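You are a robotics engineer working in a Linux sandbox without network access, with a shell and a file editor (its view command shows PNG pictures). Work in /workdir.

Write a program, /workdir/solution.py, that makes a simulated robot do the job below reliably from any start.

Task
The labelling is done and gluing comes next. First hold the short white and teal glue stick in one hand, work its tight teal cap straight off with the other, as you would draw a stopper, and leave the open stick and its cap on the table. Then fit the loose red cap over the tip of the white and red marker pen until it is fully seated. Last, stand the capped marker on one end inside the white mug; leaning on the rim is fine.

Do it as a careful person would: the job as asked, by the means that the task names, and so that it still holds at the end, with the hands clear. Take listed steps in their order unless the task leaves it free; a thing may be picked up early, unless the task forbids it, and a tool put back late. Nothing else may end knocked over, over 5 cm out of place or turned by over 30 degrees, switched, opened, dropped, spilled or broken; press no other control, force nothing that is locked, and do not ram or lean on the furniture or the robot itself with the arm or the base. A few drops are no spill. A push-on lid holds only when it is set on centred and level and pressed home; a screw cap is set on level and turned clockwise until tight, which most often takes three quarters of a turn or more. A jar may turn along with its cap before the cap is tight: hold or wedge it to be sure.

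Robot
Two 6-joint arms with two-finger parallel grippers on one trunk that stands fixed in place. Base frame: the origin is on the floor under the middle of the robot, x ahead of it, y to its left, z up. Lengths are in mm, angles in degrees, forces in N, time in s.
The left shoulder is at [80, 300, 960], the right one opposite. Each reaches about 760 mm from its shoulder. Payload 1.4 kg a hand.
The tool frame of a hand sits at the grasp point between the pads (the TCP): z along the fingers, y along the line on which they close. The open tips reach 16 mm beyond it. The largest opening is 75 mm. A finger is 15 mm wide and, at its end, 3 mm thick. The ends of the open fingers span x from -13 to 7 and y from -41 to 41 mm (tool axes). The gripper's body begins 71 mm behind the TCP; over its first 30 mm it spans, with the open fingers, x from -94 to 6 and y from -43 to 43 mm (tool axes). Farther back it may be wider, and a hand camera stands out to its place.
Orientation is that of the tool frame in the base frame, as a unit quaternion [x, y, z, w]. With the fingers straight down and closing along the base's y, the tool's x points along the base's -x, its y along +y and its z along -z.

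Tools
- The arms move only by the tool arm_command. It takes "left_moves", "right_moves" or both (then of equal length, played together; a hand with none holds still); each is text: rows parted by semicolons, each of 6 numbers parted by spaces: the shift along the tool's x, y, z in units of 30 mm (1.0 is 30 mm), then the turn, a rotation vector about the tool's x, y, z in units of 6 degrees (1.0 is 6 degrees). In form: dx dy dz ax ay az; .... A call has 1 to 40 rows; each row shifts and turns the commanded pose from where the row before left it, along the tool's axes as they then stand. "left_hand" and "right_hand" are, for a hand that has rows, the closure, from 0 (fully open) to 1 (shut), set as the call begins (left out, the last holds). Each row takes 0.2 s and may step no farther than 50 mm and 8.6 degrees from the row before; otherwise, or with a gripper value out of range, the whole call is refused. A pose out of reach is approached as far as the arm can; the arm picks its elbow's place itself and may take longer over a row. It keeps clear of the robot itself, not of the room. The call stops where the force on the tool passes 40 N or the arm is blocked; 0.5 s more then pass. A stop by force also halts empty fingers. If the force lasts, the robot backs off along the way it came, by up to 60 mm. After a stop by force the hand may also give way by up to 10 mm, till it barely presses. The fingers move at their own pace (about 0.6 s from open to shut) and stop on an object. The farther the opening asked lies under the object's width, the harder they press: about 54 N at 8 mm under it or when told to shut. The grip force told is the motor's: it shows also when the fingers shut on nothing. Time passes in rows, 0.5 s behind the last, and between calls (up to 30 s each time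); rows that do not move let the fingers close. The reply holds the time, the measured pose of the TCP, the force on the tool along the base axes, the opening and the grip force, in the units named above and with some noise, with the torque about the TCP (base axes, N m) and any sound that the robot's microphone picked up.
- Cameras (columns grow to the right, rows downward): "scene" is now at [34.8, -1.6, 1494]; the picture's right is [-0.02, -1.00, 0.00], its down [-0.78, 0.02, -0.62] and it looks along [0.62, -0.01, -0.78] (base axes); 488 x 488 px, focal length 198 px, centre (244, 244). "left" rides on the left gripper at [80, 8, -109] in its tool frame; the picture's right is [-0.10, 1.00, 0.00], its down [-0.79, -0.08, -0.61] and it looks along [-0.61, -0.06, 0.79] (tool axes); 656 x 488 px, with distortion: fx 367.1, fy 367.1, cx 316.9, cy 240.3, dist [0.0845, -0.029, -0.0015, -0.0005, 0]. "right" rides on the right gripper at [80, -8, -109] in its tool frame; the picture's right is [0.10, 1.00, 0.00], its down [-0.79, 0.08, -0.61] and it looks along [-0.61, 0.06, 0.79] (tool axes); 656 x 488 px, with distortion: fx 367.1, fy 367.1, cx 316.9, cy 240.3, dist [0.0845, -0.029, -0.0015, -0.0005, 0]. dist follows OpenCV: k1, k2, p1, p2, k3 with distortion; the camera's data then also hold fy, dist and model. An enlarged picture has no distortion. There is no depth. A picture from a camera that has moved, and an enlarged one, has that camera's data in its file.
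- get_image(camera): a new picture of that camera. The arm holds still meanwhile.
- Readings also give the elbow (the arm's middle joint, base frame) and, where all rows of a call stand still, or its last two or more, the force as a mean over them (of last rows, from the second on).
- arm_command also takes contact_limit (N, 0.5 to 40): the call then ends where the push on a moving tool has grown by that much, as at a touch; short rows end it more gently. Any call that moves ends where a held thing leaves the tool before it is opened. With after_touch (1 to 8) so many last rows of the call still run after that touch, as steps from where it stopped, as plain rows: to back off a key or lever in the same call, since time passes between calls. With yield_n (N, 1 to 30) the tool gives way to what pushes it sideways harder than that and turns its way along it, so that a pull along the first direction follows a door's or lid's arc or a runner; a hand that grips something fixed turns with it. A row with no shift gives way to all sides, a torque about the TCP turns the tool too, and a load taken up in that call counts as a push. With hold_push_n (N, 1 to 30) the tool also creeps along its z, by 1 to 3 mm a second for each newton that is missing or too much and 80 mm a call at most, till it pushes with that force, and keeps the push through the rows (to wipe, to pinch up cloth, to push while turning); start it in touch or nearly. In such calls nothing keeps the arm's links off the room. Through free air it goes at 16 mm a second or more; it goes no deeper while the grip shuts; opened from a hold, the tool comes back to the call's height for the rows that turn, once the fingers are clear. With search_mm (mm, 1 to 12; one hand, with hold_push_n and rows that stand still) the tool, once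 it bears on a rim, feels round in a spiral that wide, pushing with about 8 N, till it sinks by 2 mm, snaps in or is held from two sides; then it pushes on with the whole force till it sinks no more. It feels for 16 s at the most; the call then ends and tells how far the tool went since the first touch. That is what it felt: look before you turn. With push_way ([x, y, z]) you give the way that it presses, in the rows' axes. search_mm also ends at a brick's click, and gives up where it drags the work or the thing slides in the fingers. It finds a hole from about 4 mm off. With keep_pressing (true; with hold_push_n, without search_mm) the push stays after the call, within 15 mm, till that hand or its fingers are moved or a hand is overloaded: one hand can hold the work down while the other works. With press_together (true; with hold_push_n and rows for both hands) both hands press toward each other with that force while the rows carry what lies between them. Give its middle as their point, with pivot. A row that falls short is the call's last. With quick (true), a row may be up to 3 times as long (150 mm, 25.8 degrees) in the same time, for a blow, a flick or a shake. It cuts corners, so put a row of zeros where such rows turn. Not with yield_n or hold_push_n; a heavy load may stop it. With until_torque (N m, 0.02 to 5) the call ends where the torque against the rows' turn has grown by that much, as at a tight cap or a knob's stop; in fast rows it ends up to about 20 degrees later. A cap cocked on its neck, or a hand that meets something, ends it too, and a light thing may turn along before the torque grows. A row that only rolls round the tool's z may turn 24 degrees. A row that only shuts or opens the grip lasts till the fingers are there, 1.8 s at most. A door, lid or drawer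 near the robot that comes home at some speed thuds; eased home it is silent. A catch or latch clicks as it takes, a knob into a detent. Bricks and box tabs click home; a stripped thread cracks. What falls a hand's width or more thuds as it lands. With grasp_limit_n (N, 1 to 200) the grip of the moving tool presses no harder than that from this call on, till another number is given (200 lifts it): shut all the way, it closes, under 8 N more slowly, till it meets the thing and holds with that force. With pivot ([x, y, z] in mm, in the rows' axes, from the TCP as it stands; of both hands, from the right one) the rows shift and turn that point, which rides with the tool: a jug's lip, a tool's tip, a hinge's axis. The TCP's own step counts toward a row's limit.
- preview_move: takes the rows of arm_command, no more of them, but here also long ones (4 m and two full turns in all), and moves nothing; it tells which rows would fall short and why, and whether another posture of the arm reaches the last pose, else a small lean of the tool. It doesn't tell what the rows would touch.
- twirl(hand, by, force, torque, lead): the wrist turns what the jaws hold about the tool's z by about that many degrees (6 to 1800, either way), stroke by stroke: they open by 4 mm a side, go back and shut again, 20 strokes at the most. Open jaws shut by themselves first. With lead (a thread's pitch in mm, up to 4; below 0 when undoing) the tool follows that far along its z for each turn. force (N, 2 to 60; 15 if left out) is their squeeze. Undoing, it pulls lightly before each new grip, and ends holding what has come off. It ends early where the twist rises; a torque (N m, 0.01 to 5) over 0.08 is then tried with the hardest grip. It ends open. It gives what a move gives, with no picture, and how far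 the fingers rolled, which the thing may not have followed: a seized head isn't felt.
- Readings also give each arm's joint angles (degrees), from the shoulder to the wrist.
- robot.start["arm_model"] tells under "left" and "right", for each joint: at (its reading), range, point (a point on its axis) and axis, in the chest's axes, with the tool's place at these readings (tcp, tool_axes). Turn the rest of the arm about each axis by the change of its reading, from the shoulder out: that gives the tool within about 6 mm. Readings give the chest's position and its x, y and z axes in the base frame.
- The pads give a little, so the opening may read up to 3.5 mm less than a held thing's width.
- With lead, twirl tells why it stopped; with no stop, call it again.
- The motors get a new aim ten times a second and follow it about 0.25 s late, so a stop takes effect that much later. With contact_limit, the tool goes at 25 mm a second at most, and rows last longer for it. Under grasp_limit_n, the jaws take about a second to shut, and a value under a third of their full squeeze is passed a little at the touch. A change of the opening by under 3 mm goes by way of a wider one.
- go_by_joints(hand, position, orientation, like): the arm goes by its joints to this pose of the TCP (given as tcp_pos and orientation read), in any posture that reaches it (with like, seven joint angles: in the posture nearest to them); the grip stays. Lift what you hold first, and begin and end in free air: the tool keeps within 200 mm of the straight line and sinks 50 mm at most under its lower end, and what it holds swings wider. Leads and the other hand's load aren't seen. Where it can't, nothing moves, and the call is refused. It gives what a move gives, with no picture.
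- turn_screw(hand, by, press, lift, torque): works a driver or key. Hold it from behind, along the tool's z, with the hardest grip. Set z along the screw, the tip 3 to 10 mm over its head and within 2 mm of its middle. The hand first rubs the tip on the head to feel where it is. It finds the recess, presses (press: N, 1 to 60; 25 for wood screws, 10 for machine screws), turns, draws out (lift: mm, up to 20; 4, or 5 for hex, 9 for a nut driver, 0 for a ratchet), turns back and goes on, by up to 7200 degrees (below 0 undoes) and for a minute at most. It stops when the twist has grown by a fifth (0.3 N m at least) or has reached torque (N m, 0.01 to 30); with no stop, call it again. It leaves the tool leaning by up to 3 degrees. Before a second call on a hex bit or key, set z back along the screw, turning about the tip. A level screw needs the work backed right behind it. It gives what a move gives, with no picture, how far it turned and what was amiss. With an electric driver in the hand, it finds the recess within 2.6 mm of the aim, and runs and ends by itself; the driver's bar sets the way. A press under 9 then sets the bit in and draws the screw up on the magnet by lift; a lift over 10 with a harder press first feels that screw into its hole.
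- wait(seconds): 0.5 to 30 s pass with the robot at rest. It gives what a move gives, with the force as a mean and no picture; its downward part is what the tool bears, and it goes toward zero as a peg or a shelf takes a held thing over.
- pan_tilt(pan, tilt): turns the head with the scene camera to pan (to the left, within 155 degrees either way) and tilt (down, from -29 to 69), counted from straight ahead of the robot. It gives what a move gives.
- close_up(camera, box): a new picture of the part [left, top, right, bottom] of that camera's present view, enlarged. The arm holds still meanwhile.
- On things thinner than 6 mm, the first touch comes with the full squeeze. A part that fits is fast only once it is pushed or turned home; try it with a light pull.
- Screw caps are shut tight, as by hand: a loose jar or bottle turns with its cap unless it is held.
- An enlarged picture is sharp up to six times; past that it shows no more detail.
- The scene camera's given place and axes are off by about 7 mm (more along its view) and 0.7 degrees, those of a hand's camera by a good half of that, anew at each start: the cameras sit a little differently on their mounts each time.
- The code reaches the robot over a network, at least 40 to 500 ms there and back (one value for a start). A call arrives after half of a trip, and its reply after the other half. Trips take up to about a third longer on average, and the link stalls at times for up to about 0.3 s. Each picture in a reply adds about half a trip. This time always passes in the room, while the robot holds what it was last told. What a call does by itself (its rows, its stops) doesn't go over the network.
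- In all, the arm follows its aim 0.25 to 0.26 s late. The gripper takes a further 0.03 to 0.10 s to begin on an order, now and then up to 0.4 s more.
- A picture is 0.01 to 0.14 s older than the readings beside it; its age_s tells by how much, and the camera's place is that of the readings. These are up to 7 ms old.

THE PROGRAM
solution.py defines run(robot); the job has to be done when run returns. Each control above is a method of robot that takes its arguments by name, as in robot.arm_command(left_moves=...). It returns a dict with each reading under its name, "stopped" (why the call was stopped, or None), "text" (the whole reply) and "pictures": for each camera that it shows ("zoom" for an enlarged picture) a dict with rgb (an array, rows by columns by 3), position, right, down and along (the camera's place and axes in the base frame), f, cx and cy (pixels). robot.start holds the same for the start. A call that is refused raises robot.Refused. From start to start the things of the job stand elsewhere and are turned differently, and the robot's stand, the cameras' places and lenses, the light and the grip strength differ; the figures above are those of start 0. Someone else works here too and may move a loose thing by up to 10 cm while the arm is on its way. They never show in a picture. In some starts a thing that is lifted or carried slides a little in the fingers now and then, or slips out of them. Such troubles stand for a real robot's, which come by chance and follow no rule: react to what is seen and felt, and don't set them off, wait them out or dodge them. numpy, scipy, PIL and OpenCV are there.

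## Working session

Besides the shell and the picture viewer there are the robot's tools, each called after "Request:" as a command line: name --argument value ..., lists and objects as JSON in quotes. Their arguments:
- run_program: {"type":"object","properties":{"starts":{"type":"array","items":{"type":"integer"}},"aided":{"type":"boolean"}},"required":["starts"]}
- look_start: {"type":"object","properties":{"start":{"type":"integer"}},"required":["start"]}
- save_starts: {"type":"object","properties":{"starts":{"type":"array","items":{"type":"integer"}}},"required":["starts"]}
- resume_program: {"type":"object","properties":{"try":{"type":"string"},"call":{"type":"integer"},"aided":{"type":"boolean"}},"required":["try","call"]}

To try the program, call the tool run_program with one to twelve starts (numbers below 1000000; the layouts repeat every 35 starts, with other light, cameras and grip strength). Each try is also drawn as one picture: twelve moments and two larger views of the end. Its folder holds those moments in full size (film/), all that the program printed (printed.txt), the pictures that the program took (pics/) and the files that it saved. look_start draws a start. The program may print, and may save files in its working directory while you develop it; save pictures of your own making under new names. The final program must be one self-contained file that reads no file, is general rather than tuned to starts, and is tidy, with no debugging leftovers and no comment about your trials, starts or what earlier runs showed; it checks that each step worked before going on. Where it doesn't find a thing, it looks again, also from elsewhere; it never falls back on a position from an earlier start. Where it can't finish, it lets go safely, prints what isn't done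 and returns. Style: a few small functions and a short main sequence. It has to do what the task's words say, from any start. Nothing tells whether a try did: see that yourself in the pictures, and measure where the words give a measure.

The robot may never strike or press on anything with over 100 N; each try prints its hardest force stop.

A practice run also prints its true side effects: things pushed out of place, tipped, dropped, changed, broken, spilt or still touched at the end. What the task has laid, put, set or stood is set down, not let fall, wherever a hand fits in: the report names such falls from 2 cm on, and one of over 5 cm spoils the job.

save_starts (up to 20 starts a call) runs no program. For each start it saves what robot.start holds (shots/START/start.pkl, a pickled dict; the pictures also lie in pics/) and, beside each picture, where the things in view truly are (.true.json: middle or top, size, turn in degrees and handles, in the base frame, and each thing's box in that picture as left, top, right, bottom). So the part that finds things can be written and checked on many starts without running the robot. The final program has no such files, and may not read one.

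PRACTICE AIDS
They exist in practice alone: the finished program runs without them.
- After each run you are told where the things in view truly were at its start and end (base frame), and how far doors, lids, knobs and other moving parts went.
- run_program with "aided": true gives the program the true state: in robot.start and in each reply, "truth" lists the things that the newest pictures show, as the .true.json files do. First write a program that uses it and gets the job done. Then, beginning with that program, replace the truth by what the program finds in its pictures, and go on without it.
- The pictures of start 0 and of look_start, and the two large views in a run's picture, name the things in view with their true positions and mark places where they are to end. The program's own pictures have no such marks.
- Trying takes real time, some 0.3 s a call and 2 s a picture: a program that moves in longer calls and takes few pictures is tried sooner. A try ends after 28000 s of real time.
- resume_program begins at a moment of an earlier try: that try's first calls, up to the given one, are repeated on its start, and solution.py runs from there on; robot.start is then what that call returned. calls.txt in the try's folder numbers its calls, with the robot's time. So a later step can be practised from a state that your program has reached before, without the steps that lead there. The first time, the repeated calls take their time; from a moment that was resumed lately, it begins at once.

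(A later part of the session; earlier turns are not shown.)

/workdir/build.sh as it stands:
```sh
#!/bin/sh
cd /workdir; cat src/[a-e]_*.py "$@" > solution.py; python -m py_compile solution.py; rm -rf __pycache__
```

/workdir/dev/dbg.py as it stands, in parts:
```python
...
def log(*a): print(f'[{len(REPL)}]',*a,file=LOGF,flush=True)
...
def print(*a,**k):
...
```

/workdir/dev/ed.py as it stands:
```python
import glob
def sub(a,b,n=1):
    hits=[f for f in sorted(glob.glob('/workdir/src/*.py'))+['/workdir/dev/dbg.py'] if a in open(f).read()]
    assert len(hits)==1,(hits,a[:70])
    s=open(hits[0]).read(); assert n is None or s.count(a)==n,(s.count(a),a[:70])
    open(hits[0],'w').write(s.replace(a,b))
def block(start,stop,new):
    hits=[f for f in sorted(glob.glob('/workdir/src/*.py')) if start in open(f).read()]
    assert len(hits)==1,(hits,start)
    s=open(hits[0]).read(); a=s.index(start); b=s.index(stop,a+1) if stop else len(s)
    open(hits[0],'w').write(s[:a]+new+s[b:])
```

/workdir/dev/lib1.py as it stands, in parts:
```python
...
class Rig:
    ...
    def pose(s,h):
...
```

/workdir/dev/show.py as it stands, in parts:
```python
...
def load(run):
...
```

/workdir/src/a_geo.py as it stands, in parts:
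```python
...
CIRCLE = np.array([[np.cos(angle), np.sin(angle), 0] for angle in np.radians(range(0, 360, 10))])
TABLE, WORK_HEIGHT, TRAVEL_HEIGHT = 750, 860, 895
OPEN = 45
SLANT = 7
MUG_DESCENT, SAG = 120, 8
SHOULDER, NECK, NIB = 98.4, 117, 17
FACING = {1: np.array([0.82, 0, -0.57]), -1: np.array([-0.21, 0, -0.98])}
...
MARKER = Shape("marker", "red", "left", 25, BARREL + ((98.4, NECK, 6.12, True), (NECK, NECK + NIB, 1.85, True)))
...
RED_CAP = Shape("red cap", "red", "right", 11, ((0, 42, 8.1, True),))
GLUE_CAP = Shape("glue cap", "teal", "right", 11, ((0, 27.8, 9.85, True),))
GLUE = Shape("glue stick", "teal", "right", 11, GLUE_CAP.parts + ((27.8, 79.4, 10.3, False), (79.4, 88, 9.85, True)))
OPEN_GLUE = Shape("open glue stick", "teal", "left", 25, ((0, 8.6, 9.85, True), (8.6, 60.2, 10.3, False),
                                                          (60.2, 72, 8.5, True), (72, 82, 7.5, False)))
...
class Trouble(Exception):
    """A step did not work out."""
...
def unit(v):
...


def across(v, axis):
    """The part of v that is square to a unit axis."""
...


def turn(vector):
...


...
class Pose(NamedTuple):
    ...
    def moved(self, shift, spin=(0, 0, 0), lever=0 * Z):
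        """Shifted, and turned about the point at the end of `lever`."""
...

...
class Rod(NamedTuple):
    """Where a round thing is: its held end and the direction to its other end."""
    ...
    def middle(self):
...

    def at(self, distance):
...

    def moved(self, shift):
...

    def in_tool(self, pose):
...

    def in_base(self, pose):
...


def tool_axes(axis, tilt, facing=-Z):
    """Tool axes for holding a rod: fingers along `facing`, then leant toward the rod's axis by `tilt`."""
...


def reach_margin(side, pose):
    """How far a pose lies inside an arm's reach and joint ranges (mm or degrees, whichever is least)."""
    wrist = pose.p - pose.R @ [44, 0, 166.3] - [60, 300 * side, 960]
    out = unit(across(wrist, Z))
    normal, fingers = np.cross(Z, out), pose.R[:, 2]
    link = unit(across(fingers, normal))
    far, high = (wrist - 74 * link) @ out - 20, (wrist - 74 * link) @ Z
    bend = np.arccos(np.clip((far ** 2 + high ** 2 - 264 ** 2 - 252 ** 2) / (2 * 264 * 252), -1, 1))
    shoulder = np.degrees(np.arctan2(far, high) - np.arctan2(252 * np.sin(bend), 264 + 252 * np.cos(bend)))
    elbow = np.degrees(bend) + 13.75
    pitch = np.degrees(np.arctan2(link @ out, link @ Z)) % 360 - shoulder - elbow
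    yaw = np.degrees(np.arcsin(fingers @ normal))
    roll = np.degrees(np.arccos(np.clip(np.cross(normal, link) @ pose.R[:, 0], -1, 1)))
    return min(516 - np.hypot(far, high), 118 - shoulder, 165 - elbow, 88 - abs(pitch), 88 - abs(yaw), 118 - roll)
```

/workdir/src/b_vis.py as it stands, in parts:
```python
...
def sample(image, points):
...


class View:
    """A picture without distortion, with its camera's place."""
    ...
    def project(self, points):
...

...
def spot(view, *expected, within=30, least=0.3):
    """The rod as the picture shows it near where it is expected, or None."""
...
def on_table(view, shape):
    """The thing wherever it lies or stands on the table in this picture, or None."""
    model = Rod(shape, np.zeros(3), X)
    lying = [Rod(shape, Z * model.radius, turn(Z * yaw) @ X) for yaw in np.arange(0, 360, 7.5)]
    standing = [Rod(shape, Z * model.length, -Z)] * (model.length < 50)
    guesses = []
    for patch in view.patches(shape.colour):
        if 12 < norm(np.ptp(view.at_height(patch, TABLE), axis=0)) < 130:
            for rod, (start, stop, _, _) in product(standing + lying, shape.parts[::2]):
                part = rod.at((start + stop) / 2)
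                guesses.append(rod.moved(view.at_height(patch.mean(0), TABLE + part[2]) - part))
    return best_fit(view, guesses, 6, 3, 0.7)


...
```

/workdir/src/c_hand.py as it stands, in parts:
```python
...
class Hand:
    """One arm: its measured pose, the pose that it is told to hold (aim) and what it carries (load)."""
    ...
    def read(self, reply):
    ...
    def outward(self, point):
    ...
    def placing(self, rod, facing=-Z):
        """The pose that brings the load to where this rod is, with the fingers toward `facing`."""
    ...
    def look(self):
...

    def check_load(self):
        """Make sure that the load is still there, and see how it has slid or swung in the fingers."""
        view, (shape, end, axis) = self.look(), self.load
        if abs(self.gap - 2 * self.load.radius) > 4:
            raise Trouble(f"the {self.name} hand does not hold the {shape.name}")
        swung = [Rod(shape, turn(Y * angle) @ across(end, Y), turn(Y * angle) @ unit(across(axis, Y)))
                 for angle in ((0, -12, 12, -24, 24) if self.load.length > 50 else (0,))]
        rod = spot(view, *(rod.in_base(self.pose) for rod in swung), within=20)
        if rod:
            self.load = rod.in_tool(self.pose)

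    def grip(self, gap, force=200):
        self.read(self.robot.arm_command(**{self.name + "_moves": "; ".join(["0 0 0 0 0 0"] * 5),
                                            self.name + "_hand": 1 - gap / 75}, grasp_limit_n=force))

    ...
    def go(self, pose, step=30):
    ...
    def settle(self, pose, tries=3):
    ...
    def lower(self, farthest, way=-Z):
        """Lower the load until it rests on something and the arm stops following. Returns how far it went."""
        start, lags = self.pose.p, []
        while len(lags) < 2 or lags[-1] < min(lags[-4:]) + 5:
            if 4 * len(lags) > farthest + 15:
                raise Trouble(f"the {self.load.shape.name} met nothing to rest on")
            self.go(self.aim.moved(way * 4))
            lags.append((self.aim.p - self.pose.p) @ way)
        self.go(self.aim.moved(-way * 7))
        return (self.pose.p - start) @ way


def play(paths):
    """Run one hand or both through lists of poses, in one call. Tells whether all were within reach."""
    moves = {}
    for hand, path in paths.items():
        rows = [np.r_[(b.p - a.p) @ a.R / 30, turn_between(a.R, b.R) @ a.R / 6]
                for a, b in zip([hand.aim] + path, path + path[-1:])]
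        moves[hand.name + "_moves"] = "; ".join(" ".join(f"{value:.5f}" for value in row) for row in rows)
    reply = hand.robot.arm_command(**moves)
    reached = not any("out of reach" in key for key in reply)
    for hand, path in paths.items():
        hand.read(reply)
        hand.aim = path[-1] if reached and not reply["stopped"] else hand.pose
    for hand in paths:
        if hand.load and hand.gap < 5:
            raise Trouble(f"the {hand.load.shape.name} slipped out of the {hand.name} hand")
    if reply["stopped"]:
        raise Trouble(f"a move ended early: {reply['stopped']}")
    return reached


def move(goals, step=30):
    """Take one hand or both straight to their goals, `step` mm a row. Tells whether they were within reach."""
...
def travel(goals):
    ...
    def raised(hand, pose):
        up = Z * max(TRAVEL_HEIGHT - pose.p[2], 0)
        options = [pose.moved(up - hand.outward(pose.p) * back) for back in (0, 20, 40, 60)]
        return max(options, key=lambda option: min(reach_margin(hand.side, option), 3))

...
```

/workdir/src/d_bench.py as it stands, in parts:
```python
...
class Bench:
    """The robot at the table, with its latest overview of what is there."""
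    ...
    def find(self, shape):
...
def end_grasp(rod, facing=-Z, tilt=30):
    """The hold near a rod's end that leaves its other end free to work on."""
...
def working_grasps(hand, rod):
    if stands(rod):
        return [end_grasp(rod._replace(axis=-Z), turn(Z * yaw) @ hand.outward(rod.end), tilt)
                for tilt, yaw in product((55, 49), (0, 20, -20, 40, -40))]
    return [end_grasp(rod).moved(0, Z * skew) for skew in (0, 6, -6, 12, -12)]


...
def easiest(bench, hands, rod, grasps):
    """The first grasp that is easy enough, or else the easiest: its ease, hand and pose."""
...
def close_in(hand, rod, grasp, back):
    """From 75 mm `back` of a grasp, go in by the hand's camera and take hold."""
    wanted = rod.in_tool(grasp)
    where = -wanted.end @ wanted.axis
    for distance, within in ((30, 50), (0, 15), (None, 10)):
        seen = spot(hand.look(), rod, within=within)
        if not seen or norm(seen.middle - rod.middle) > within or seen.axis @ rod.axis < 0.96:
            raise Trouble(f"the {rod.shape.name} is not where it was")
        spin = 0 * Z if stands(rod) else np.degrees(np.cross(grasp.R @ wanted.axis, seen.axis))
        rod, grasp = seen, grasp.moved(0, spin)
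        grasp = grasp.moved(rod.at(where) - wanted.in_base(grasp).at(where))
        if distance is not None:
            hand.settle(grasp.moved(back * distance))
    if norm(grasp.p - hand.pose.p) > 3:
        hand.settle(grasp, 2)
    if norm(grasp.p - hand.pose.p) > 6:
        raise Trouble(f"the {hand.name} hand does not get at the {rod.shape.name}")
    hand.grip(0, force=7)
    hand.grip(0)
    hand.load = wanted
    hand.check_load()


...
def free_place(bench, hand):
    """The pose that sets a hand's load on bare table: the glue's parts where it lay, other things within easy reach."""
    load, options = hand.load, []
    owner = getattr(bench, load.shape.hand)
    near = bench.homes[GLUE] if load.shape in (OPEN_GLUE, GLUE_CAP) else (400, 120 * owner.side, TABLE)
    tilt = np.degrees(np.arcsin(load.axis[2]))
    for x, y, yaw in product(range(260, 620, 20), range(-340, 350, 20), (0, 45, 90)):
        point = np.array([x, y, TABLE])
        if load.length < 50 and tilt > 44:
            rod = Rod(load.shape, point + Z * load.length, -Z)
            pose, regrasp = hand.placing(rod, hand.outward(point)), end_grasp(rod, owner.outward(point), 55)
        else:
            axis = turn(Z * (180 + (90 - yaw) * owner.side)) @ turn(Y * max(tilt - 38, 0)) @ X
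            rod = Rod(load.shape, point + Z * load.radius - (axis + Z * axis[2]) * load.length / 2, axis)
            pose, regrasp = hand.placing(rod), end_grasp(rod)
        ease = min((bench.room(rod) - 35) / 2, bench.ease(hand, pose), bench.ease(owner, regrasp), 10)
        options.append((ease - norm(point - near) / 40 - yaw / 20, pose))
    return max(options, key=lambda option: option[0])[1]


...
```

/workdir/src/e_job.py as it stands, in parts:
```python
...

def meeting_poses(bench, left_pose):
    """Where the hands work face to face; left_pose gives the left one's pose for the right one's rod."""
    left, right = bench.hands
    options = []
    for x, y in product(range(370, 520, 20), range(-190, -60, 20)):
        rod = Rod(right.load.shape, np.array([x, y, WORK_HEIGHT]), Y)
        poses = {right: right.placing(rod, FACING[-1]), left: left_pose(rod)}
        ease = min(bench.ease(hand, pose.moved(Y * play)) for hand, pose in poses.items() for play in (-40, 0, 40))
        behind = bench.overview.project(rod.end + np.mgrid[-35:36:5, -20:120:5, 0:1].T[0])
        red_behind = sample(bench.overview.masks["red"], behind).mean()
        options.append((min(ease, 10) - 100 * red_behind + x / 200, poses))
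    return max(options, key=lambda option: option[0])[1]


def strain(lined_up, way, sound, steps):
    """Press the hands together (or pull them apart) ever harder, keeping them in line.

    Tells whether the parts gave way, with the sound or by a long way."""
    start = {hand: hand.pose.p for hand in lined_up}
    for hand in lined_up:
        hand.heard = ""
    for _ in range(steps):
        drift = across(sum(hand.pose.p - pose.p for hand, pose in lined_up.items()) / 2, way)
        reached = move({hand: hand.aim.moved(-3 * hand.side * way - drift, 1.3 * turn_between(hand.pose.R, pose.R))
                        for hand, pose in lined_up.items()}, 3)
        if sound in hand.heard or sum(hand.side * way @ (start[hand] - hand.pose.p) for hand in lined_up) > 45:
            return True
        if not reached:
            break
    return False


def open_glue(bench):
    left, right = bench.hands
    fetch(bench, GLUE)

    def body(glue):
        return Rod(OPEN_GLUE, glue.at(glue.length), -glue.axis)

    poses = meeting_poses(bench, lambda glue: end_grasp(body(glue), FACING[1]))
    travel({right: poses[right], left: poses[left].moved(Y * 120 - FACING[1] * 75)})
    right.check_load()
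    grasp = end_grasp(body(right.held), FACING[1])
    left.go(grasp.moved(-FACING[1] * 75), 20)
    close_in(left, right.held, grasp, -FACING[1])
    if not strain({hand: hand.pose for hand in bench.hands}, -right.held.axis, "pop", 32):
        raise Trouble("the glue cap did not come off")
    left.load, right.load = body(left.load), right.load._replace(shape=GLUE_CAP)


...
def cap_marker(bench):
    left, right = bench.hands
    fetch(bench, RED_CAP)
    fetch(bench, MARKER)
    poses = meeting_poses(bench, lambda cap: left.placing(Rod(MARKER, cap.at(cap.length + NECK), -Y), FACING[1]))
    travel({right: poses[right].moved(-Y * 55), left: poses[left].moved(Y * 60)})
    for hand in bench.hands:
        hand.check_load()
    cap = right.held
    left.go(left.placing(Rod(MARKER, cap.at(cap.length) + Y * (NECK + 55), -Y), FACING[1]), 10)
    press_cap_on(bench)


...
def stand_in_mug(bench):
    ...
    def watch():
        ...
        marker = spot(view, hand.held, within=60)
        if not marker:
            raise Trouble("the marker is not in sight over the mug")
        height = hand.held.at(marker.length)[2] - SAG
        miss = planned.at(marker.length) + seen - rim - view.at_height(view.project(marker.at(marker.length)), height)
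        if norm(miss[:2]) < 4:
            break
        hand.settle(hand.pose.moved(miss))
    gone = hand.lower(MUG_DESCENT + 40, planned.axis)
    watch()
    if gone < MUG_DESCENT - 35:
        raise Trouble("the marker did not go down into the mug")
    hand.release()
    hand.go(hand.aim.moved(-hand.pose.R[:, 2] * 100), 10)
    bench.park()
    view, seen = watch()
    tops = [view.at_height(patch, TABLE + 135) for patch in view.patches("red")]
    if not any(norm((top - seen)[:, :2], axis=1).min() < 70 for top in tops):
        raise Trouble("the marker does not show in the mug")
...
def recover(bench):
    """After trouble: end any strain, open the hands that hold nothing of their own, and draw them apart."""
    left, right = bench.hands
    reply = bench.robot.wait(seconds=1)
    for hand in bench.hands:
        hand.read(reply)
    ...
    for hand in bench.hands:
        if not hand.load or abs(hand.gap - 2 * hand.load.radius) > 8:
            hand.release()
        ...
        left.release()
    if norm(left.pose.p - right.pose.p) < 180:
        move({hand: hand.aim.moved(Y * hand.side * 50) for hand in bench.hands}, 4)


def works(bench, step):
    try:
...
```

View /workdir/v/m.png

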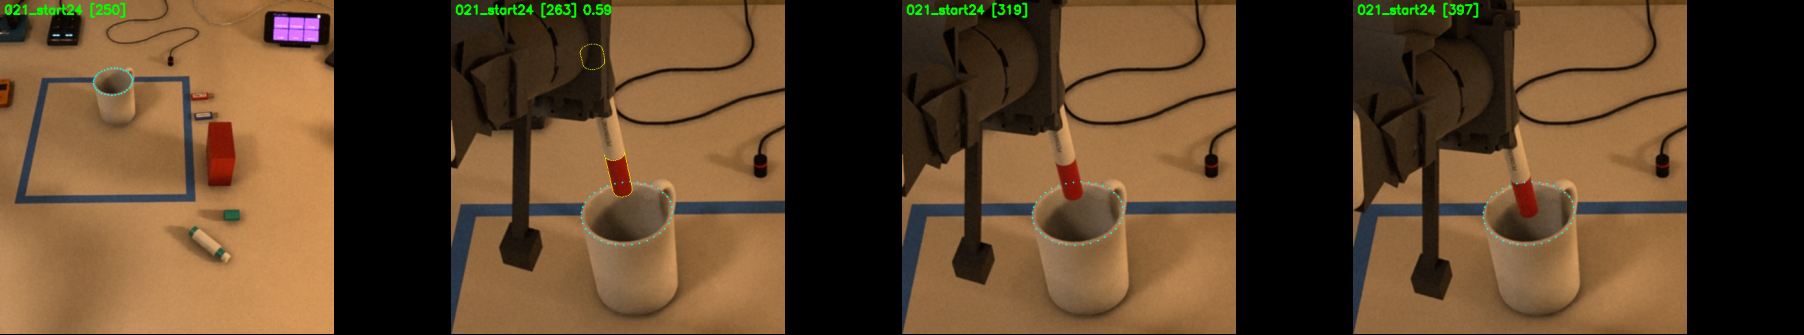

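```bash
cd /workdir && export PYTHONPATH=$PYTHONPATH:dev && cat > dev/q1.py <<'E'
import sys,glob,pickle
exec(open('src/a_geo.py').read())
np.set_printoptions(precision=1,suppress=True,linewidth=200)
for run in sorted(glob.glob('runs/01[78]_*')+glob.glob('runs/021_*')):
    R,V=pickle.load(open(run+'/log.pkl','rb')); out=[]
    for k,eye,axes,shape,end,axis,s in V:
        cam=R[k-1][1].get('camera')
        if shape[0]=='red cap' and cam!='scene':
            r=R[k-2][2]
            if r[cam+'_finger_gap']>40:
                Q=Rotation.from_quat(r[cam+'_orientation']).as_matrix(); out.append('%s%.0f/%.0f'%(cam[0],np.degrees(np.arcsin((axis@Q)[2])),np.degrees(np.arcsin(-Q[2,2]))))
    print(run[5:],*out[:7])
def margins(side, pose):
    wrist = pose.p - pose.R @ [44, 0, 166.3] - [60, 300 * side, 960]
    out = unit(across(wrist, Z))
    normal, fingers = np.cross(Z, out), pose.R[:, 2]
    link = unit(across(fingers, normal))
    far, high = (wrist - 74 * link) @ out - 20, (wrist - 74 * link) @ Z
    bend = np.arccos(np.clip((far ** 2 + high ** 2 - 264 ** 2 - 252 ** 2) / (2 * 264 * 252), -1, 1))
    shoulder = np.degrees(np.arctan2(far, high) - np.arctan2(252 * np.sin(bend), 264 + 252 * np.cos(bend)))
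    elbow = np.degrees(bend) + 13.75
    pitch = np.degrees(np.arctan2(link @ out, link @ Z)) % 360 - shoulder - elbow
    yaw = np.degrees(np.arcsin(fingers @ normal))
    roll = np.degrees(np.arccos(np.clip(np.cross(normal, link) @ pose.R[:, 0], -1, 1)))
    return np.array([516 - np.hypot(far, high), 88 - abs(pitch), 88 - abs(yaw), 118 - roll])
for side,y,tilts,rolls in ((-1,-100,(30,50,62),(-12,0,70,85)),(1,20,(30,42),(55,35,15,0))):
  for tilt in tilts:
    for roll in rolls:
        f=turn(-Y*roll)@-Z; o=[]
        for x in (380,480):
            P=Pose(np.array([x,y,865]),tool_axes(-side*Y,tilt,f))
            o+=[margins(side,P).round(),np.min([margins(side,P.moved(0,s*12)) for s in (X,-X,Z,-Z)],0).min().round()]
        print(side,tilt,roll,*o)
E
python dev/q1.py
```

```text
017_start0 r58/54 r59/55 r61/55
017_start24 r67/67 r68/67 r68/67 r66/66 r67/66 r67/66 r66/66
017_start9 l59/56 l59/55 l60/55 r56/55 r56/55 r59/55
018_start0 r57/54 r60/55 r61/55
018_start16 r56/54 r59/55 r58/55
018_start24 r56/54 r59/56 r62/55
018_start31 r51/48 r55/49 r57/49
018_start7 l55/55 l59/55 l58/55 r62/55 r64/55 r66/55
018_start9 l58/54 l59/55 l61/55 r29/59 r27/59 r29/55
021_start0 r57/54 r59/55 r62/55
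021_start24 r55/54 r59/55 r62/55
021_start7 l55/55 l59/55 l58/55 r62/55 r65/55 r66/55
021_start9 l57/54 l59/55 l60/55 r55/54 r56/55 r56/55
-1 30 -12 [162.  39.  56.  13.] -2.0 [65. 23. 56. 16.] 2.0
-1 30 0 [200.  55.  59.  12.] -3.0 [104.  42.  59.  16.] 1.0
-1 30 70 [383.  -2.  78.  21.] -21.0 [289.  18.  72.  23.] 3.0
-1 30 85 [373. -33.  80.  26.] -46.0 [287.  -8.  73.  27.] -20.0
-1 50 -12 [190.  52.  37.  16.] -4.0 [89. 35. 37. 19.] -1.0
-1 50 0 [220.  68.  39.  16.] -3.0 [119.  52.  38.  19.] -0.0
-1 50 70 [345.   0.  48.  24.] -25.0 [248.  21.  45.  25.] -1.0
-1 50 85 [338. -23.  48.  27.] -43.0 [247.  -0.  45.  27.] -19.0
-1 62 -12 [204.  62.  25.  16.] -11.0 [101.  43.  25.  19.] -8.0
-1 62 0 [228.  77.  27.  16.] -9.0 [125.  59.  26.  19.] -6.0
-1 62 70 [313.   4.  32.  24.] -28.0 [216.  24.  31.  25.] -5.0
-1 62 85 [308. -15.  33.  27.] -42.0 [215.   6.  31.  27.] -20.0
1 30 55 [329.  35.  87.   8.] -1.0 [243.  47.  80.  13.] 4.0
1 30 35 [284.  69.  79.   2.] -11.0 [197.  79.  74.   8.] -4.0
1 30 15 [227.  79.  69.  -2.] -16.0 [137.  67.  66.   5.] -9.0
1 30 0 [182.  60.  61.  -2.] -17.0 [90. 45. 60.  4.] -10.0
1 42 55 [324.  27.  71.  11.] 1.0 [233.  42.  65.  15.] 4.0
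1 42 35 [290.  57.  64.   4.] -8.0 [197.  71.  59.   9.] -2.0
1 42 15 [244.  84.  56.  -0.] -15.0 [149.  77.  53.   6.] -9.0
1 42 0 [205.  73.  50.  -2.] -18.0 [108.  56.  48.   4.] -12.0
```

```bash
cd /workdir && python - <<'E'
import pickle,numpy as np
R,_=pickle.load(open('runs/021_start7/log.pkl','rb'))
for c in (249,250,251,253,257,263,267,268,270):
    r=R[c-1][2]; print(c,R[c-1][1]['right_moves'].split(';')[0],r['right_tcp_pos'],r['right_joint angles'],[v[-32:] for k,v in r.items() if 'reach' in k])
d=pickle.load(open('shots/0/start.pkl','rb'))['arm_model']['right']
print([j['range'] for j in (d['joints'] if 'joints' in d else d.values()) if isinstance(j,dict)])
E
```

```text
249 -0.09390 0.11030 0.14042 0.40671 0.58048 -0.28693 [537.9, -151.8, 858.5] [-1.9, 72.9, 0.0, 45.1, 76.0, 31.2, 70.8] ['short by 6.0 mm and 5.0 degrees)']
250 -0.01133 0.01581 0.08831 0.43090 0.31974 0.42605 [541.0, -151.0, 857.4] [-1.8, 73.6, 0.0, 43.7, 75.8, 31.2, 70.9] ['short by 2.0 mm and 4.0 degrees)']
251 -0.01408 0.01521 0.08971 0.44550 0.32978 0.46097 [537.2, -149.8, 854.3] [-1.7, 73.8, 0.0, 44.8, 76.1, 30.5, 71.0] ['short by 2.0 mm and 4.0 degrees)']
253 0.00804 0.02782 0.12008 0.62532 0.39693 0.57920 [537.5, -148.7, 855.1] [-1.6, 73.9, 0.0, 44.5, 76.2, 30.2, 71.0] ['short by 3.0 mm and 5.0 degrees)']
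257 0.04416 0.03194 0.10311 0.52112 0.27429 0.32585 [529.5, -143.4, 849.6] [-1.1, 74.1, 0.0, 46.7, 76.6, 29.1, 71.9] ['short by 3.0 mm and 4.0 degrees)']
263 0.07428 0.01183 0.09916 0.41750 0.15791 0.23425 [519.8, -132.4, 845.6] [0.1, 74.1, 0.0, 49.2, 77.1, 27.7, 73.2] []
267 0.31708 -0.17382 0.13900 0.10230 -0.26491 0.20344 [512.5, -123.9, 855.0] [1.1, 71.6, 0.0, 52.2, 77.6, 27.8, 75.8] []
268 0.33092 -0.18133 0.12959 -0.10946 -0.32056 -0.33042 [500.5, -116.0, 873.4] [2.3, 66.7, 0.0, 57.1, 78.3, 28.9, 78.3] []
270 0.02842 0.14067 -0.04826 -0.34359 -0.00707 -0.58657 [495.1, -117.4, 880.9] [2.2, 61.8, 0.0, 63.5, 72.3, 29.8, 77.4] []
[]
```

```bash
cd /workdir && python - <<'E'
import pickle,numpy as np,glob,re
d=pickle.load(open('shots/0/start.pkl','rb'))['arm_model']['right']
print(re.findall(r"'range': [^a-z]*",str(d)))
Q=[]
for f in glob.glob('runs/01[678]_*/log.pkl')+glob.glob('runs/021_*/log.pkl'):
    R=pickle.load(open(f,'rb'))[0]
    for r in R:
        for h in('left','right'):
            if h+'_joint angles' in r[2]: Q.append(r[2][h+'_joint angles']+[any('joint 4 at' in str(v) for k,v in r[2].items() if k.startswith(h+' hand out'))])
Q=np.array(Q,float); print(Q.min(0),Q.max(0))
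for lo in range(0,70,10):
    m=(abs(Q[:,5])>=lo)&(abs(Q[:,5])<lo+10)
    if m.any(): print(lo,Q[m,4].max(),Q[m&(Q[:,7]>0),4][::12])
print(Q[Q[:,7]>0][::14])
E
```

```text
["'range': [[-148.0, 173.0], [-88.0, 118.0], [0.0, 0.0], [2.0, 175.0], [-88.0, 88.0], [2.0, 178.0], [-118.0, 118.0]], '"]
[-36.   -5.6   0.   18.7 -55.2   6.4 -35.9   0. ] [ 51.1  78.4   0.  164.8  88.5 109.2 118.2   1. ]
0 87.1 []
10 87.7 [87.5]
20 80.0 [75.  76.3 76.9 77.2 77.2 77.5 77.4 77.4 77.3 77.6 77.6 77.4 77.4 77.4
 77.5 77.4 79.1 79.2 79.1 78.9 78.7 78.6 78.5 78.6 78.6 78.6 78.5 78.4
 78.5 78.5 78.7 78.7 78.6 78.5 78.5 78.3 78.1 77.9 77.7 77.9 77.6]
30 80.3 [76. 79. 79. 79.]
40 79.7 []
50 81.9 []
60 87.6 [87.3]
[[  0.4  77.7   0.   42.8  75.   25.1  74.1   1. ]
 [-13.2  50.3   0.   44.   87.3  89.   -9.1   1. ]
 [-13.5  51.    0.   40.   88.   89.7 -13.7   1. ]
 [ -5.9  46.1   0.   60.2  87.5  75.2  43.1   1. ]
 [ -0.9  74.2   0.   46.8  76.7  28.7  71.9   1. ]
 [  6.2  72.    0.   49.9  76.9  25.6  80.4   1. ]
 [  6.1  69.3   0.   52.3  77.4  27.9  82.5   1. ]
 [  6.3  72.6   0.   48.9  76.8  26.9  82.6   1. ]
 [  6.5  70.5   0.   52.4  77.5  26.7  84.1   1. ]
 [  6.6  70.6   0.   52.5  77.3  26.5  83.8   1. ]
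 [  6.6  70.8   0.   53.   77.4  26.2  83.3   1. ]
 [  6.5  71.6   0.   53.3  77.6  25.2  83.7   1. ]
 [  6.5  71.4   0.   53.3  77.6  26.6  83.9   1. ]
 [  6.7  72.4   0.   53.2  77.5  24.8  82.1   1. ]
 [  6.6  73.    0.   54.1  77.6  23.9  82.9   1. ]
 [  6.8  73.1   0.   53.5  77.5  24.6  82.2   1. ]
 [  7.   73.2   0.   53.3  77.5  25.4  82.6   1. ]
 [ -4.5  64.2   0.   56.1  79.   36.2  79.    1. ]
 [ -3.4  66.6   0.   57.9  79.   31.6  75.6   1. ]
 [ -0.4  66.8   0.   58.7  78.9  30.   73.5   1. ]
 [  0.2  65.5   0.   59.2  79.1  29.9  74.3   1. ]
 [  0.6  64.7   0.   59.3  79.1  29.9  74.9   1. ]
 [  0.7  64.6   0.   59.3  79.   29.4  74.9   1. ]
 [  3.1  65.1   0.   57.5  78.7  29.5  80.4   1. ]
 [  3.3  65.2   0.   57.9  78.7  29.   80.3   1. ]
 [  3.4  66.    0.   57.4  78.5  28.4  79.1   1. ]
 [  3.5  66.1   0.   57.5  78.6  28.7  80.2   1. ]
 [  3.7  67.    0.   56.3  78.5  28.8  79.2   1. ]
 [  3.5  67.    0.   57.2  78.6  28.5  79.6   1. ]
 [  3.5  67.4   0.   57.4  78.5  27.9  78.8   1. ]
 [  3.4  68.1   0.   57.8  78.5  26.6  78.5   1. ]
 [  3.5  67.6   0.   57.2  78.5  28.7  79.9   1. ]
 [  3.5  67.5   0.   58.5  78.7  27.7  80.1   1. ]
 [  3.6  67.3   0.   58.4  78.7  27.8  80.4   1. ]
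 [  3.7  67.1   0.   57.9  78.5  28.   80.5   1. ]
 [  3.9  67.1   0.   57.6  78.5  28.5  81.    1. ]
 [  4.2  67.3   0.   56.9  78.4  28.9  81.1   1. ]
 [  4.4  67.8   0.   56.4  78.1  28.5  81.    1. ]
 [  4.6  68.9   0.   55.2  77.9  27.6  80.2   1. ]
 [  4.9  69.7   0.   54.3  77.7  27.3  79.7   1. ]
 [  5.2  70.6   0.   54.5  77.6  26.3  78.8   1. ]]
```

```bash
cd /workdir && export PYTHONPATH=$PYTHONPATH:dev && python - <<'E'
from ed import *
sub("""    return min(516 - np.hypot(far, high), 118 - shoulder, 165 - elbow, 88 - abs(pitch), 88 - abs(yaw), 118 - roll)""",
"""    return min(516 - np.hypot(far, high), 118 - shoulder, 165 - elbow,
               88 - abs(pitch) - abs(yaw) / 5, 88 - abs(yaw), 118 - roll)""")
block("    def check_load(self):","    def grip(",'''    def check_load(self):
        """Make sure that the load is still there, and see how a long one has slid or swung in the fingers."""
        shape, end, axis = self.load
        if abs(self.gap - 2 * self.load.radius) > 4:
            raise Trouble(f"the {self.name} hand does not hold the {shape.name}")
        if self.load.length > SHORT:
            view = self.look()
            swung = [Rod(shape, turn(Y * angle) @ across(end, Y), turn(Y * angle) @ unit(across(axis, Y)))
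                     for angle in (0, -12, 12, -24, 24)]
            rod = spot(view, *(rod.in_base(self.pose) for rod in swung), within=20)
            self.load = rod.in_tool(self.pose) if rod else self.load

''')
sub("SLANT = 7\n","SLANT = 7\nSHORT = 50\n")
sub("(model.length < 50)","(model.length < SHORT)")
sub("if load.length < 50 and tilt > 44:","if load.length < SHORT and tilt > 42:")
sub("product((55, 49), (0, 20, -20, 40, -40))","product((48, 54), (0, 20, -20, 40, -40))")
sub("end_grasp(rod, owner.outward(point), 55)","end_grasp(rod, owner.outward(point), 48)")
sub("range(-340, 350, 20), (0, 45, 90))","range(-340, 350, 20), (0, 18, 50, 90))")
sub("/ 40 - yaw / 20, pose))","/ 30 - (yaw / 20) ** 1.5 * (1 + 2 * keep), pose))")
sub("""    near = bench.homes[GLUE] if load.shape in (OPEN_GLUE, GLUE_CAP) else (400, 120 * owner.side, TABLE)
""","""    keep = load.shape.colour == GLUE.colour
    near = bench.homes[GLUE] if keep else (400, 120 * owner.side, TABLE)
""")
sub("min(lags[-4:]) + 5:","min(lags[-4:]) + 7:")
sub("self.go(self.aim.moved(-way * 7))","self.go(self.aim.moved(-way * 8))")
sub("    gone = hand.lower(MUG_DESCENT + 40, planned.axis)\n    watch()\n    if gone < MUG_DESCENT - 35:","    start = hand.pose.p\n    hand.go(hand.aim.moved(planned.axis * 22), 6)\n    hand.lower(MUG_DESCENT + 20, planned.axis)\n    watch()\n    if norm(hand.pose.p - start) < MUG_DESCENT - 35:")
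sub(''' Returns how far it went."""
        start, lags = self.pose.p, []''','''"""
        lags = []''')
sub("        return (self.pose.p - start) @ way\n","")
sub('''            raise Trouble(f"the {hand.load.shape.name} slipped out of the {hand.name} hand")''','''            lost, hand.load = hand.load, None
            raise Trouble(f"the {lost.shape.name} slipped out of the {hand.name} hand")''')
sub("        up = Z * max(TRAVEL_HEIGHT - pose.p[2], 0)\n","""        lowest = min(pose.p[2] - 20, hand.load.in_base(pose).at(hand.load.length)[2] if hand.load else np.inf)
        up = Z * max(TRAVEL_HEIGHT - lowest, 0)
""")
sub("750, 860, 895","750, 860, 875")
sub("for distance, within in ((30, 50), (0, 15), (None, 10)):","for distance, within in ((35, 50), (8, 15), (0, 10)):")
sub('''        if distance is not None:
            hand.settle(grasp.moved(back * distance))
    if norm(grasp.p - hand.pose.p) > 3:
        hand.settle(grasp, 2)
    if norm(grasp.p - hand.pose.p) > 6:
''','''        hand.settle(grasp.moved(back * distance), 3 if distance else 2)
    miss = grasp.p - hand.pose.p
    if norm(across(miss, back)) > 6 or abs(miss @ back) > 11:
''')
block("def meeting_poses(","def strain(",'''def meeting_poses(bench, facing, left_pose):
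    """Where the hands work face to face, with room to adjust and no red behind them in the scene camera's view.

    The right fingers point toward `facing`; left_pose gives the left hand's pose for the right one's rod."""
    left, right = bench.hands
    options = []
    for x, y in product(range(370, 520, 20), range(-210, -60, 20)):
        rod = Rod(right.load.shape, np.array([x, y, WORK_HEIGHT]), Y)
        poses = {right: right.placing(rod, facing), left: left_pose(rod)}
        ease = min(*(bench.ease(hand, pose.moved(Y * hand.side * back)) for hand, pose in poses.items() for back in (-15, 55)),
                   *(reach_margin(right.side, poses[right].moved(0, spin * 12)) + 6 for spin in (X, -X, Z, -Z)))
        behind = bench.overview.project(rod.end + np.mgrid[-35:36:5, -70:120:5, 0:1].T[0])
        red_behind = sample(bench.overview.masks["red"], behind).mean()
        options.append((min(ease, 12) - 400 * red_behind + x / 200, poses))
    return max(options, key=lambda option: option[0])[1]


''')
sub("meeting_poses(bench, lambda glue:","meeting_poses(bench, FACING[-1], lambda glue:")
sub("meeting_poses(bench, lambda cap:","meeting_poses(bench, -Z, lambda cap:")
sub("""        move({hand: hand.aim.moved(Y * hand.side * 50) for hand in bench.hands}, 4)
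""","""        move({hand: hand.aim.moved(Y * hand.side * 50) for hand in bench.hands}, 4)
    for hand in bench.hands:
        hand.aim = hand.pose
""")
sub("abs(hand.gap - 2 * hand.load.radius) > 8","abs(hand.gap - 2 * hand.load.radius) > 4")
E
./build.sh dev/dbg.py; cat dev/p1.py | head -50
```

```text
import pickle,json,time,glob
for f in sorted(glob.glob('src/*.py')): exec(open(f).read())
np.set_printoptions(precision=1,suppress=True,linewidth=200)
for s in (0,2,3,7,9,11,12,13,16,24,29,31):
    LOG,P=pickle.load(open(f'runs/008_start{s}/log.pkl','rb'))
    b=Bench.__new__(Bench); b.park=lambda:0; b.zoom=lambda *a:View({'pictures':{0:P[1][1]}})
    L,R=Hand.__new__(Hand),Hand.__new__(Hand); L.side,R.side=1,-1; b.hands=b.left,b.right=L,R
    out=[s]; t=time.time()
    for h,sh in ((R,GLUE),(R,RED_CAP),(L,MARKER)):
        rod=b.find(sh); e,_,g=easiest(b,[h],rod,working_grasps); h.load=rod.in_tool(g); out+=['|','%.0f'%e,h.load.axis.round(2).tolist()]
        if sh is GLUE:
            p=meeting_poses(b,lambda g:end_grasp(Rod(OPEN_GLUE,g.at(88),-g.axis),FACING[1])); out+=[p[R].p[:2].round(),[round(b.ease(h,q)) for h,q in p.items()],round(b.ease(L,p[L].moved(-FACING[1]*75)))]
            R.load=R.load._replace(shape=GLUE_CAP); t1=time.time(); out+=[free_place(b,R,R).p[:2].round()]; t1=time.time()-t1
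    p=meeting_poses(b,lambda cap: L.placing(Rod(MARKER, cap.at(cap.length + NECK), -Y), FACING[1])); out+=[p[R].p[:2].round(),[round(b.ease(h,q)) for h,q in p.items()]]
    L.load=L.load._replace(shape=CAPPED_MARKER); q=over_mug(b,L,b.mug); out+=['mug',L.load.in_base(q).axis,round(reach_margin(1,q)),'m',rod.middle[:2].round(),'%.1f %.1f'%(time.time()-t,t1)]
    print(*out)
```

```bash
cd /workdir && export PYTHONPATH=$PYTHONPATH:dev && cat > dev/p1.py <<'E'
import pickle,json,time,glob
for f in sorted(glob.glob('src/*.py')): exec(open(f).read())
np.set_printoptions(precision=1,suppress=True,linewidth=200)
I=lambda v:np.round(v).astype(int).tolist()
yaw=lambda a:int(round(np.degrees(np.arctan2(a[1],a[0]))))
for s in (0,2,3,7,9,11,12,13,16,24,29,31):
    LOG,P=pickle.load(open(f'runs/008_start{s}/log.pkl','rb'))
    b=Bench.__new__(Bench); b.park=lambda:0; b.zoom=lambda *a:View({'pictures':{0:P[1][1]}}); b.homes={}
    L,R=Hand.__new__(Hand),Hand.__new__(Hand); L.side,R.side=1,-1; b.hands=b.left,b.right=L,R
    out=[s]; t=time.time()
    for h,sh in ((R,GLUE),(R,RED_CAP),(L,MARKER)):
        rod=b.find(sh); e,_,g=easiest(b,[h],rod,working_grasps); h.load=rod.in_tool(g); out+=['|','%.0f'%e]
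        if sh is GLUE:
            p=meeting_poses(b,FACING[-1],lambda g:end_grasp(Rod(OPEN_GLUE,g.at(88),-g.axis),FACING[1])); out+=[I(p[R].p[:2]),[round(b.ease(h,q)) for h,q in p.items()],round(b.ease(L,p[L].moved(-FACING[1]*75)))]
            t1=time.time()
            for k,q in((R,GLUE_CAP),(L,OPEN_GLUE)):
                k.load=Rod(q,0*Z,Y).in_tool(end_grasp(Rod(q,0*Z,Y))); r=k.load.in_base(free_place(b,k)); out+=[I((r.middle-rod.middle)[:2]),yaw(r.axis)]
            t1=time.time()-t1
    p=meeting_poses(b,-Z,lambda cap: L.placing(Rod(MARKER, cap.at(cap.length + NECK), -Y), FACING[1])); out+=[I(p[R].p[:2]),[round(b.ease(h,q)) for h,q in p.items()]]
    out+=['m',I(rod.middle[:2]),'%.0f %.0f'%(time.time()-t,t1)]
    print(*out)
E
python dev/p1.py
```

```text
0 | 4 [431, -139] [21, 4] 0 [-69, -9] 90 [-69, 231] -90 | 4 | 4 [430, -139] [20, 8] m [431, -4] 6 2
2 | 4 [431, -99] [15, 6] 2 [-60, -68] 90 [-80, 132] -90 | 4 | 4 [430, -119] [21, 10] m [420, 113] 5 2
3 | 4 [471, -99] [16, 8] 5 [-63, 3] 90 [-103, 43] -108 | 4 | 4 [490, -119] [20, 12] m [485, 46] 5 2
7 | 4 [471, -99] [16, 8] 5 [-57, 10] 90 [-77, -30] -108 | -3 | 4 [510, -139] [20, 12] m [538, 59] 5 2
9 | 4 [471, -99] [16, 8] 5 [-58, -86] 90 [-78, 74] -90 | -8 | 4 [470, -119] [22, 11] m [478, 152] 5 2
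11 | 4 [411, -99] [14, 5] 1 [-65, -19] 90 [-65, 221] -90 | 4 | 4 [410, -119] [20, 9] m [384, 46] 5 2
12 | 4 [491, -59] [11, 10] 9 [-58, 10] 90 [-58, 230] -90 | 4 | 4 [390, -119] [19, 7] m [379, 18] 5 2
13 | 4 [471, -99] [16, 8] 5 [-41, -93] 90 [-81, 67] -90 | -17 | 4 [490, -139] [26, 11] m [483, 160] 4 2
16 | 4 [471, -159] [14, 5] 2 [-70, 2] 90 [-90, 102] -108 | 4 | 4 [490, -159] [20, 17] m [490, -35] 6 2
24 | 4 [411, -99] [14, 5] 1 [-67, -77] 90 [173, 103] -90 | 4 | 4 [410, -119] [20, 9] m [386, 106] 5 2
29 | 4 [471, -179] [12, 4] 1 [-73, 9] 90 [-93, 129] -108 | 4 | 4 [470, -199] [24, 13] m [472, -44] 6 2
31 | 4 [451, -59] [16, 10] 7 [55, -90] 90 [-85, 70] -90 | 0 | 4 [450, -119] [22, 11] m [447, 158] 4 2
```

```bash
cd /workdir && export PYTHONPATH=$PYTHONPATH:dev && python - <<'E'
from ed import *
block("        ease = min(*(bench.ease(hand, pose.moved(Y * hand.side","        behind =",'''        ease = min(bench.ease(hand, poses[hand].moved(Y * hand.side * back, Z * spin))
                   for hand, back, spin in product(poses, (-15, 55), (-7, 7)))
''')
sub("(min(ease, 12) - 400","(min(ease, 8) - 400")
sub("(yaw / 20) ** 1.5 * (1 + 2 * keep), pose))","yaw / 20 - 8 * (keep and yaw > 30), pose))")
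E
python dev/p1.py; ./build.sh dev/dbg.py
```

```text
0 | 4 [431, -139] [21, 4] 0 [-69, -9] 90 [-89, 131] -108 | 4 | 4 [430, -139] [20, 8] m [431, -4] 6 2
2 | 4 [431, -79] [12, 7] 4 [-60, 12] 108 [-100, 12] -108 | 4 | 4 [430, -119] [21, 10] m [420, 113] 5 2
3 | 4 [471, -99] [16, 8] 5 [-63, 3] 90 [-103, 43] -108 | 4 | 4 [490, -119] [20, 12] m [485, 46] 5 2
7 | 4 [471, -99] [16, 8] 5 [-57, 10] 90 [-77, -30] -108 | -3 | 4 [510, -119] [20, 13] m [538, 59] 5 2
9 | 4 [471, -79] [13, 9] 6 [-58, 14] 108 [-78, 74] -90 | -8 | 4 [470, -119] [22, 11] m [478, 152] 5 2
11 | 4 [411, -99] [14, 5] 1 [-65, -19] 90 [-65, 221] -90 | 4 | 4 [410, -119] [20, 9] m [384, 46] 5 2
12 | 4 [491, -59] [11, 10] 9 [-58, 10] 90 [-58, 230] -90 | 4 | 4 [390, -119] [19, 7] m [379, 18] 5 2
13 | 4 [491, -79] [14, 10] 7 [-61, 27] 108 [-81, 67] -90 | -17 | 4 [490, -119] [22, 12] m [483, 160] 4 2
16 | 4 [471, -159] [14, 5] 2 [-70, 2] 90 [-90, 102] -108 | 4 | 4 [470, -159] [20, 16] m [490, -35] 6 2
24 | 4 [411, -79] [11, 6] 2 [-67, 3] 108 [173, 103] -90 | 4 | 4 [410, -119] [20, 9] m [386, 106] 5 2
29 | 4 [471, -179] [12, 4] 1 [-73, 9] 90 [-93, 129] -108 | 4 | 4 [470, -179] [24, 15] m [472, -44] 6 2
31 | 4 [451, -59] [16, 10] 7 [-65, -10] 108 [-85, 70] -90 | 0 | 4 [450, -119] [22, 11] m [447, 158] 4 2
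```

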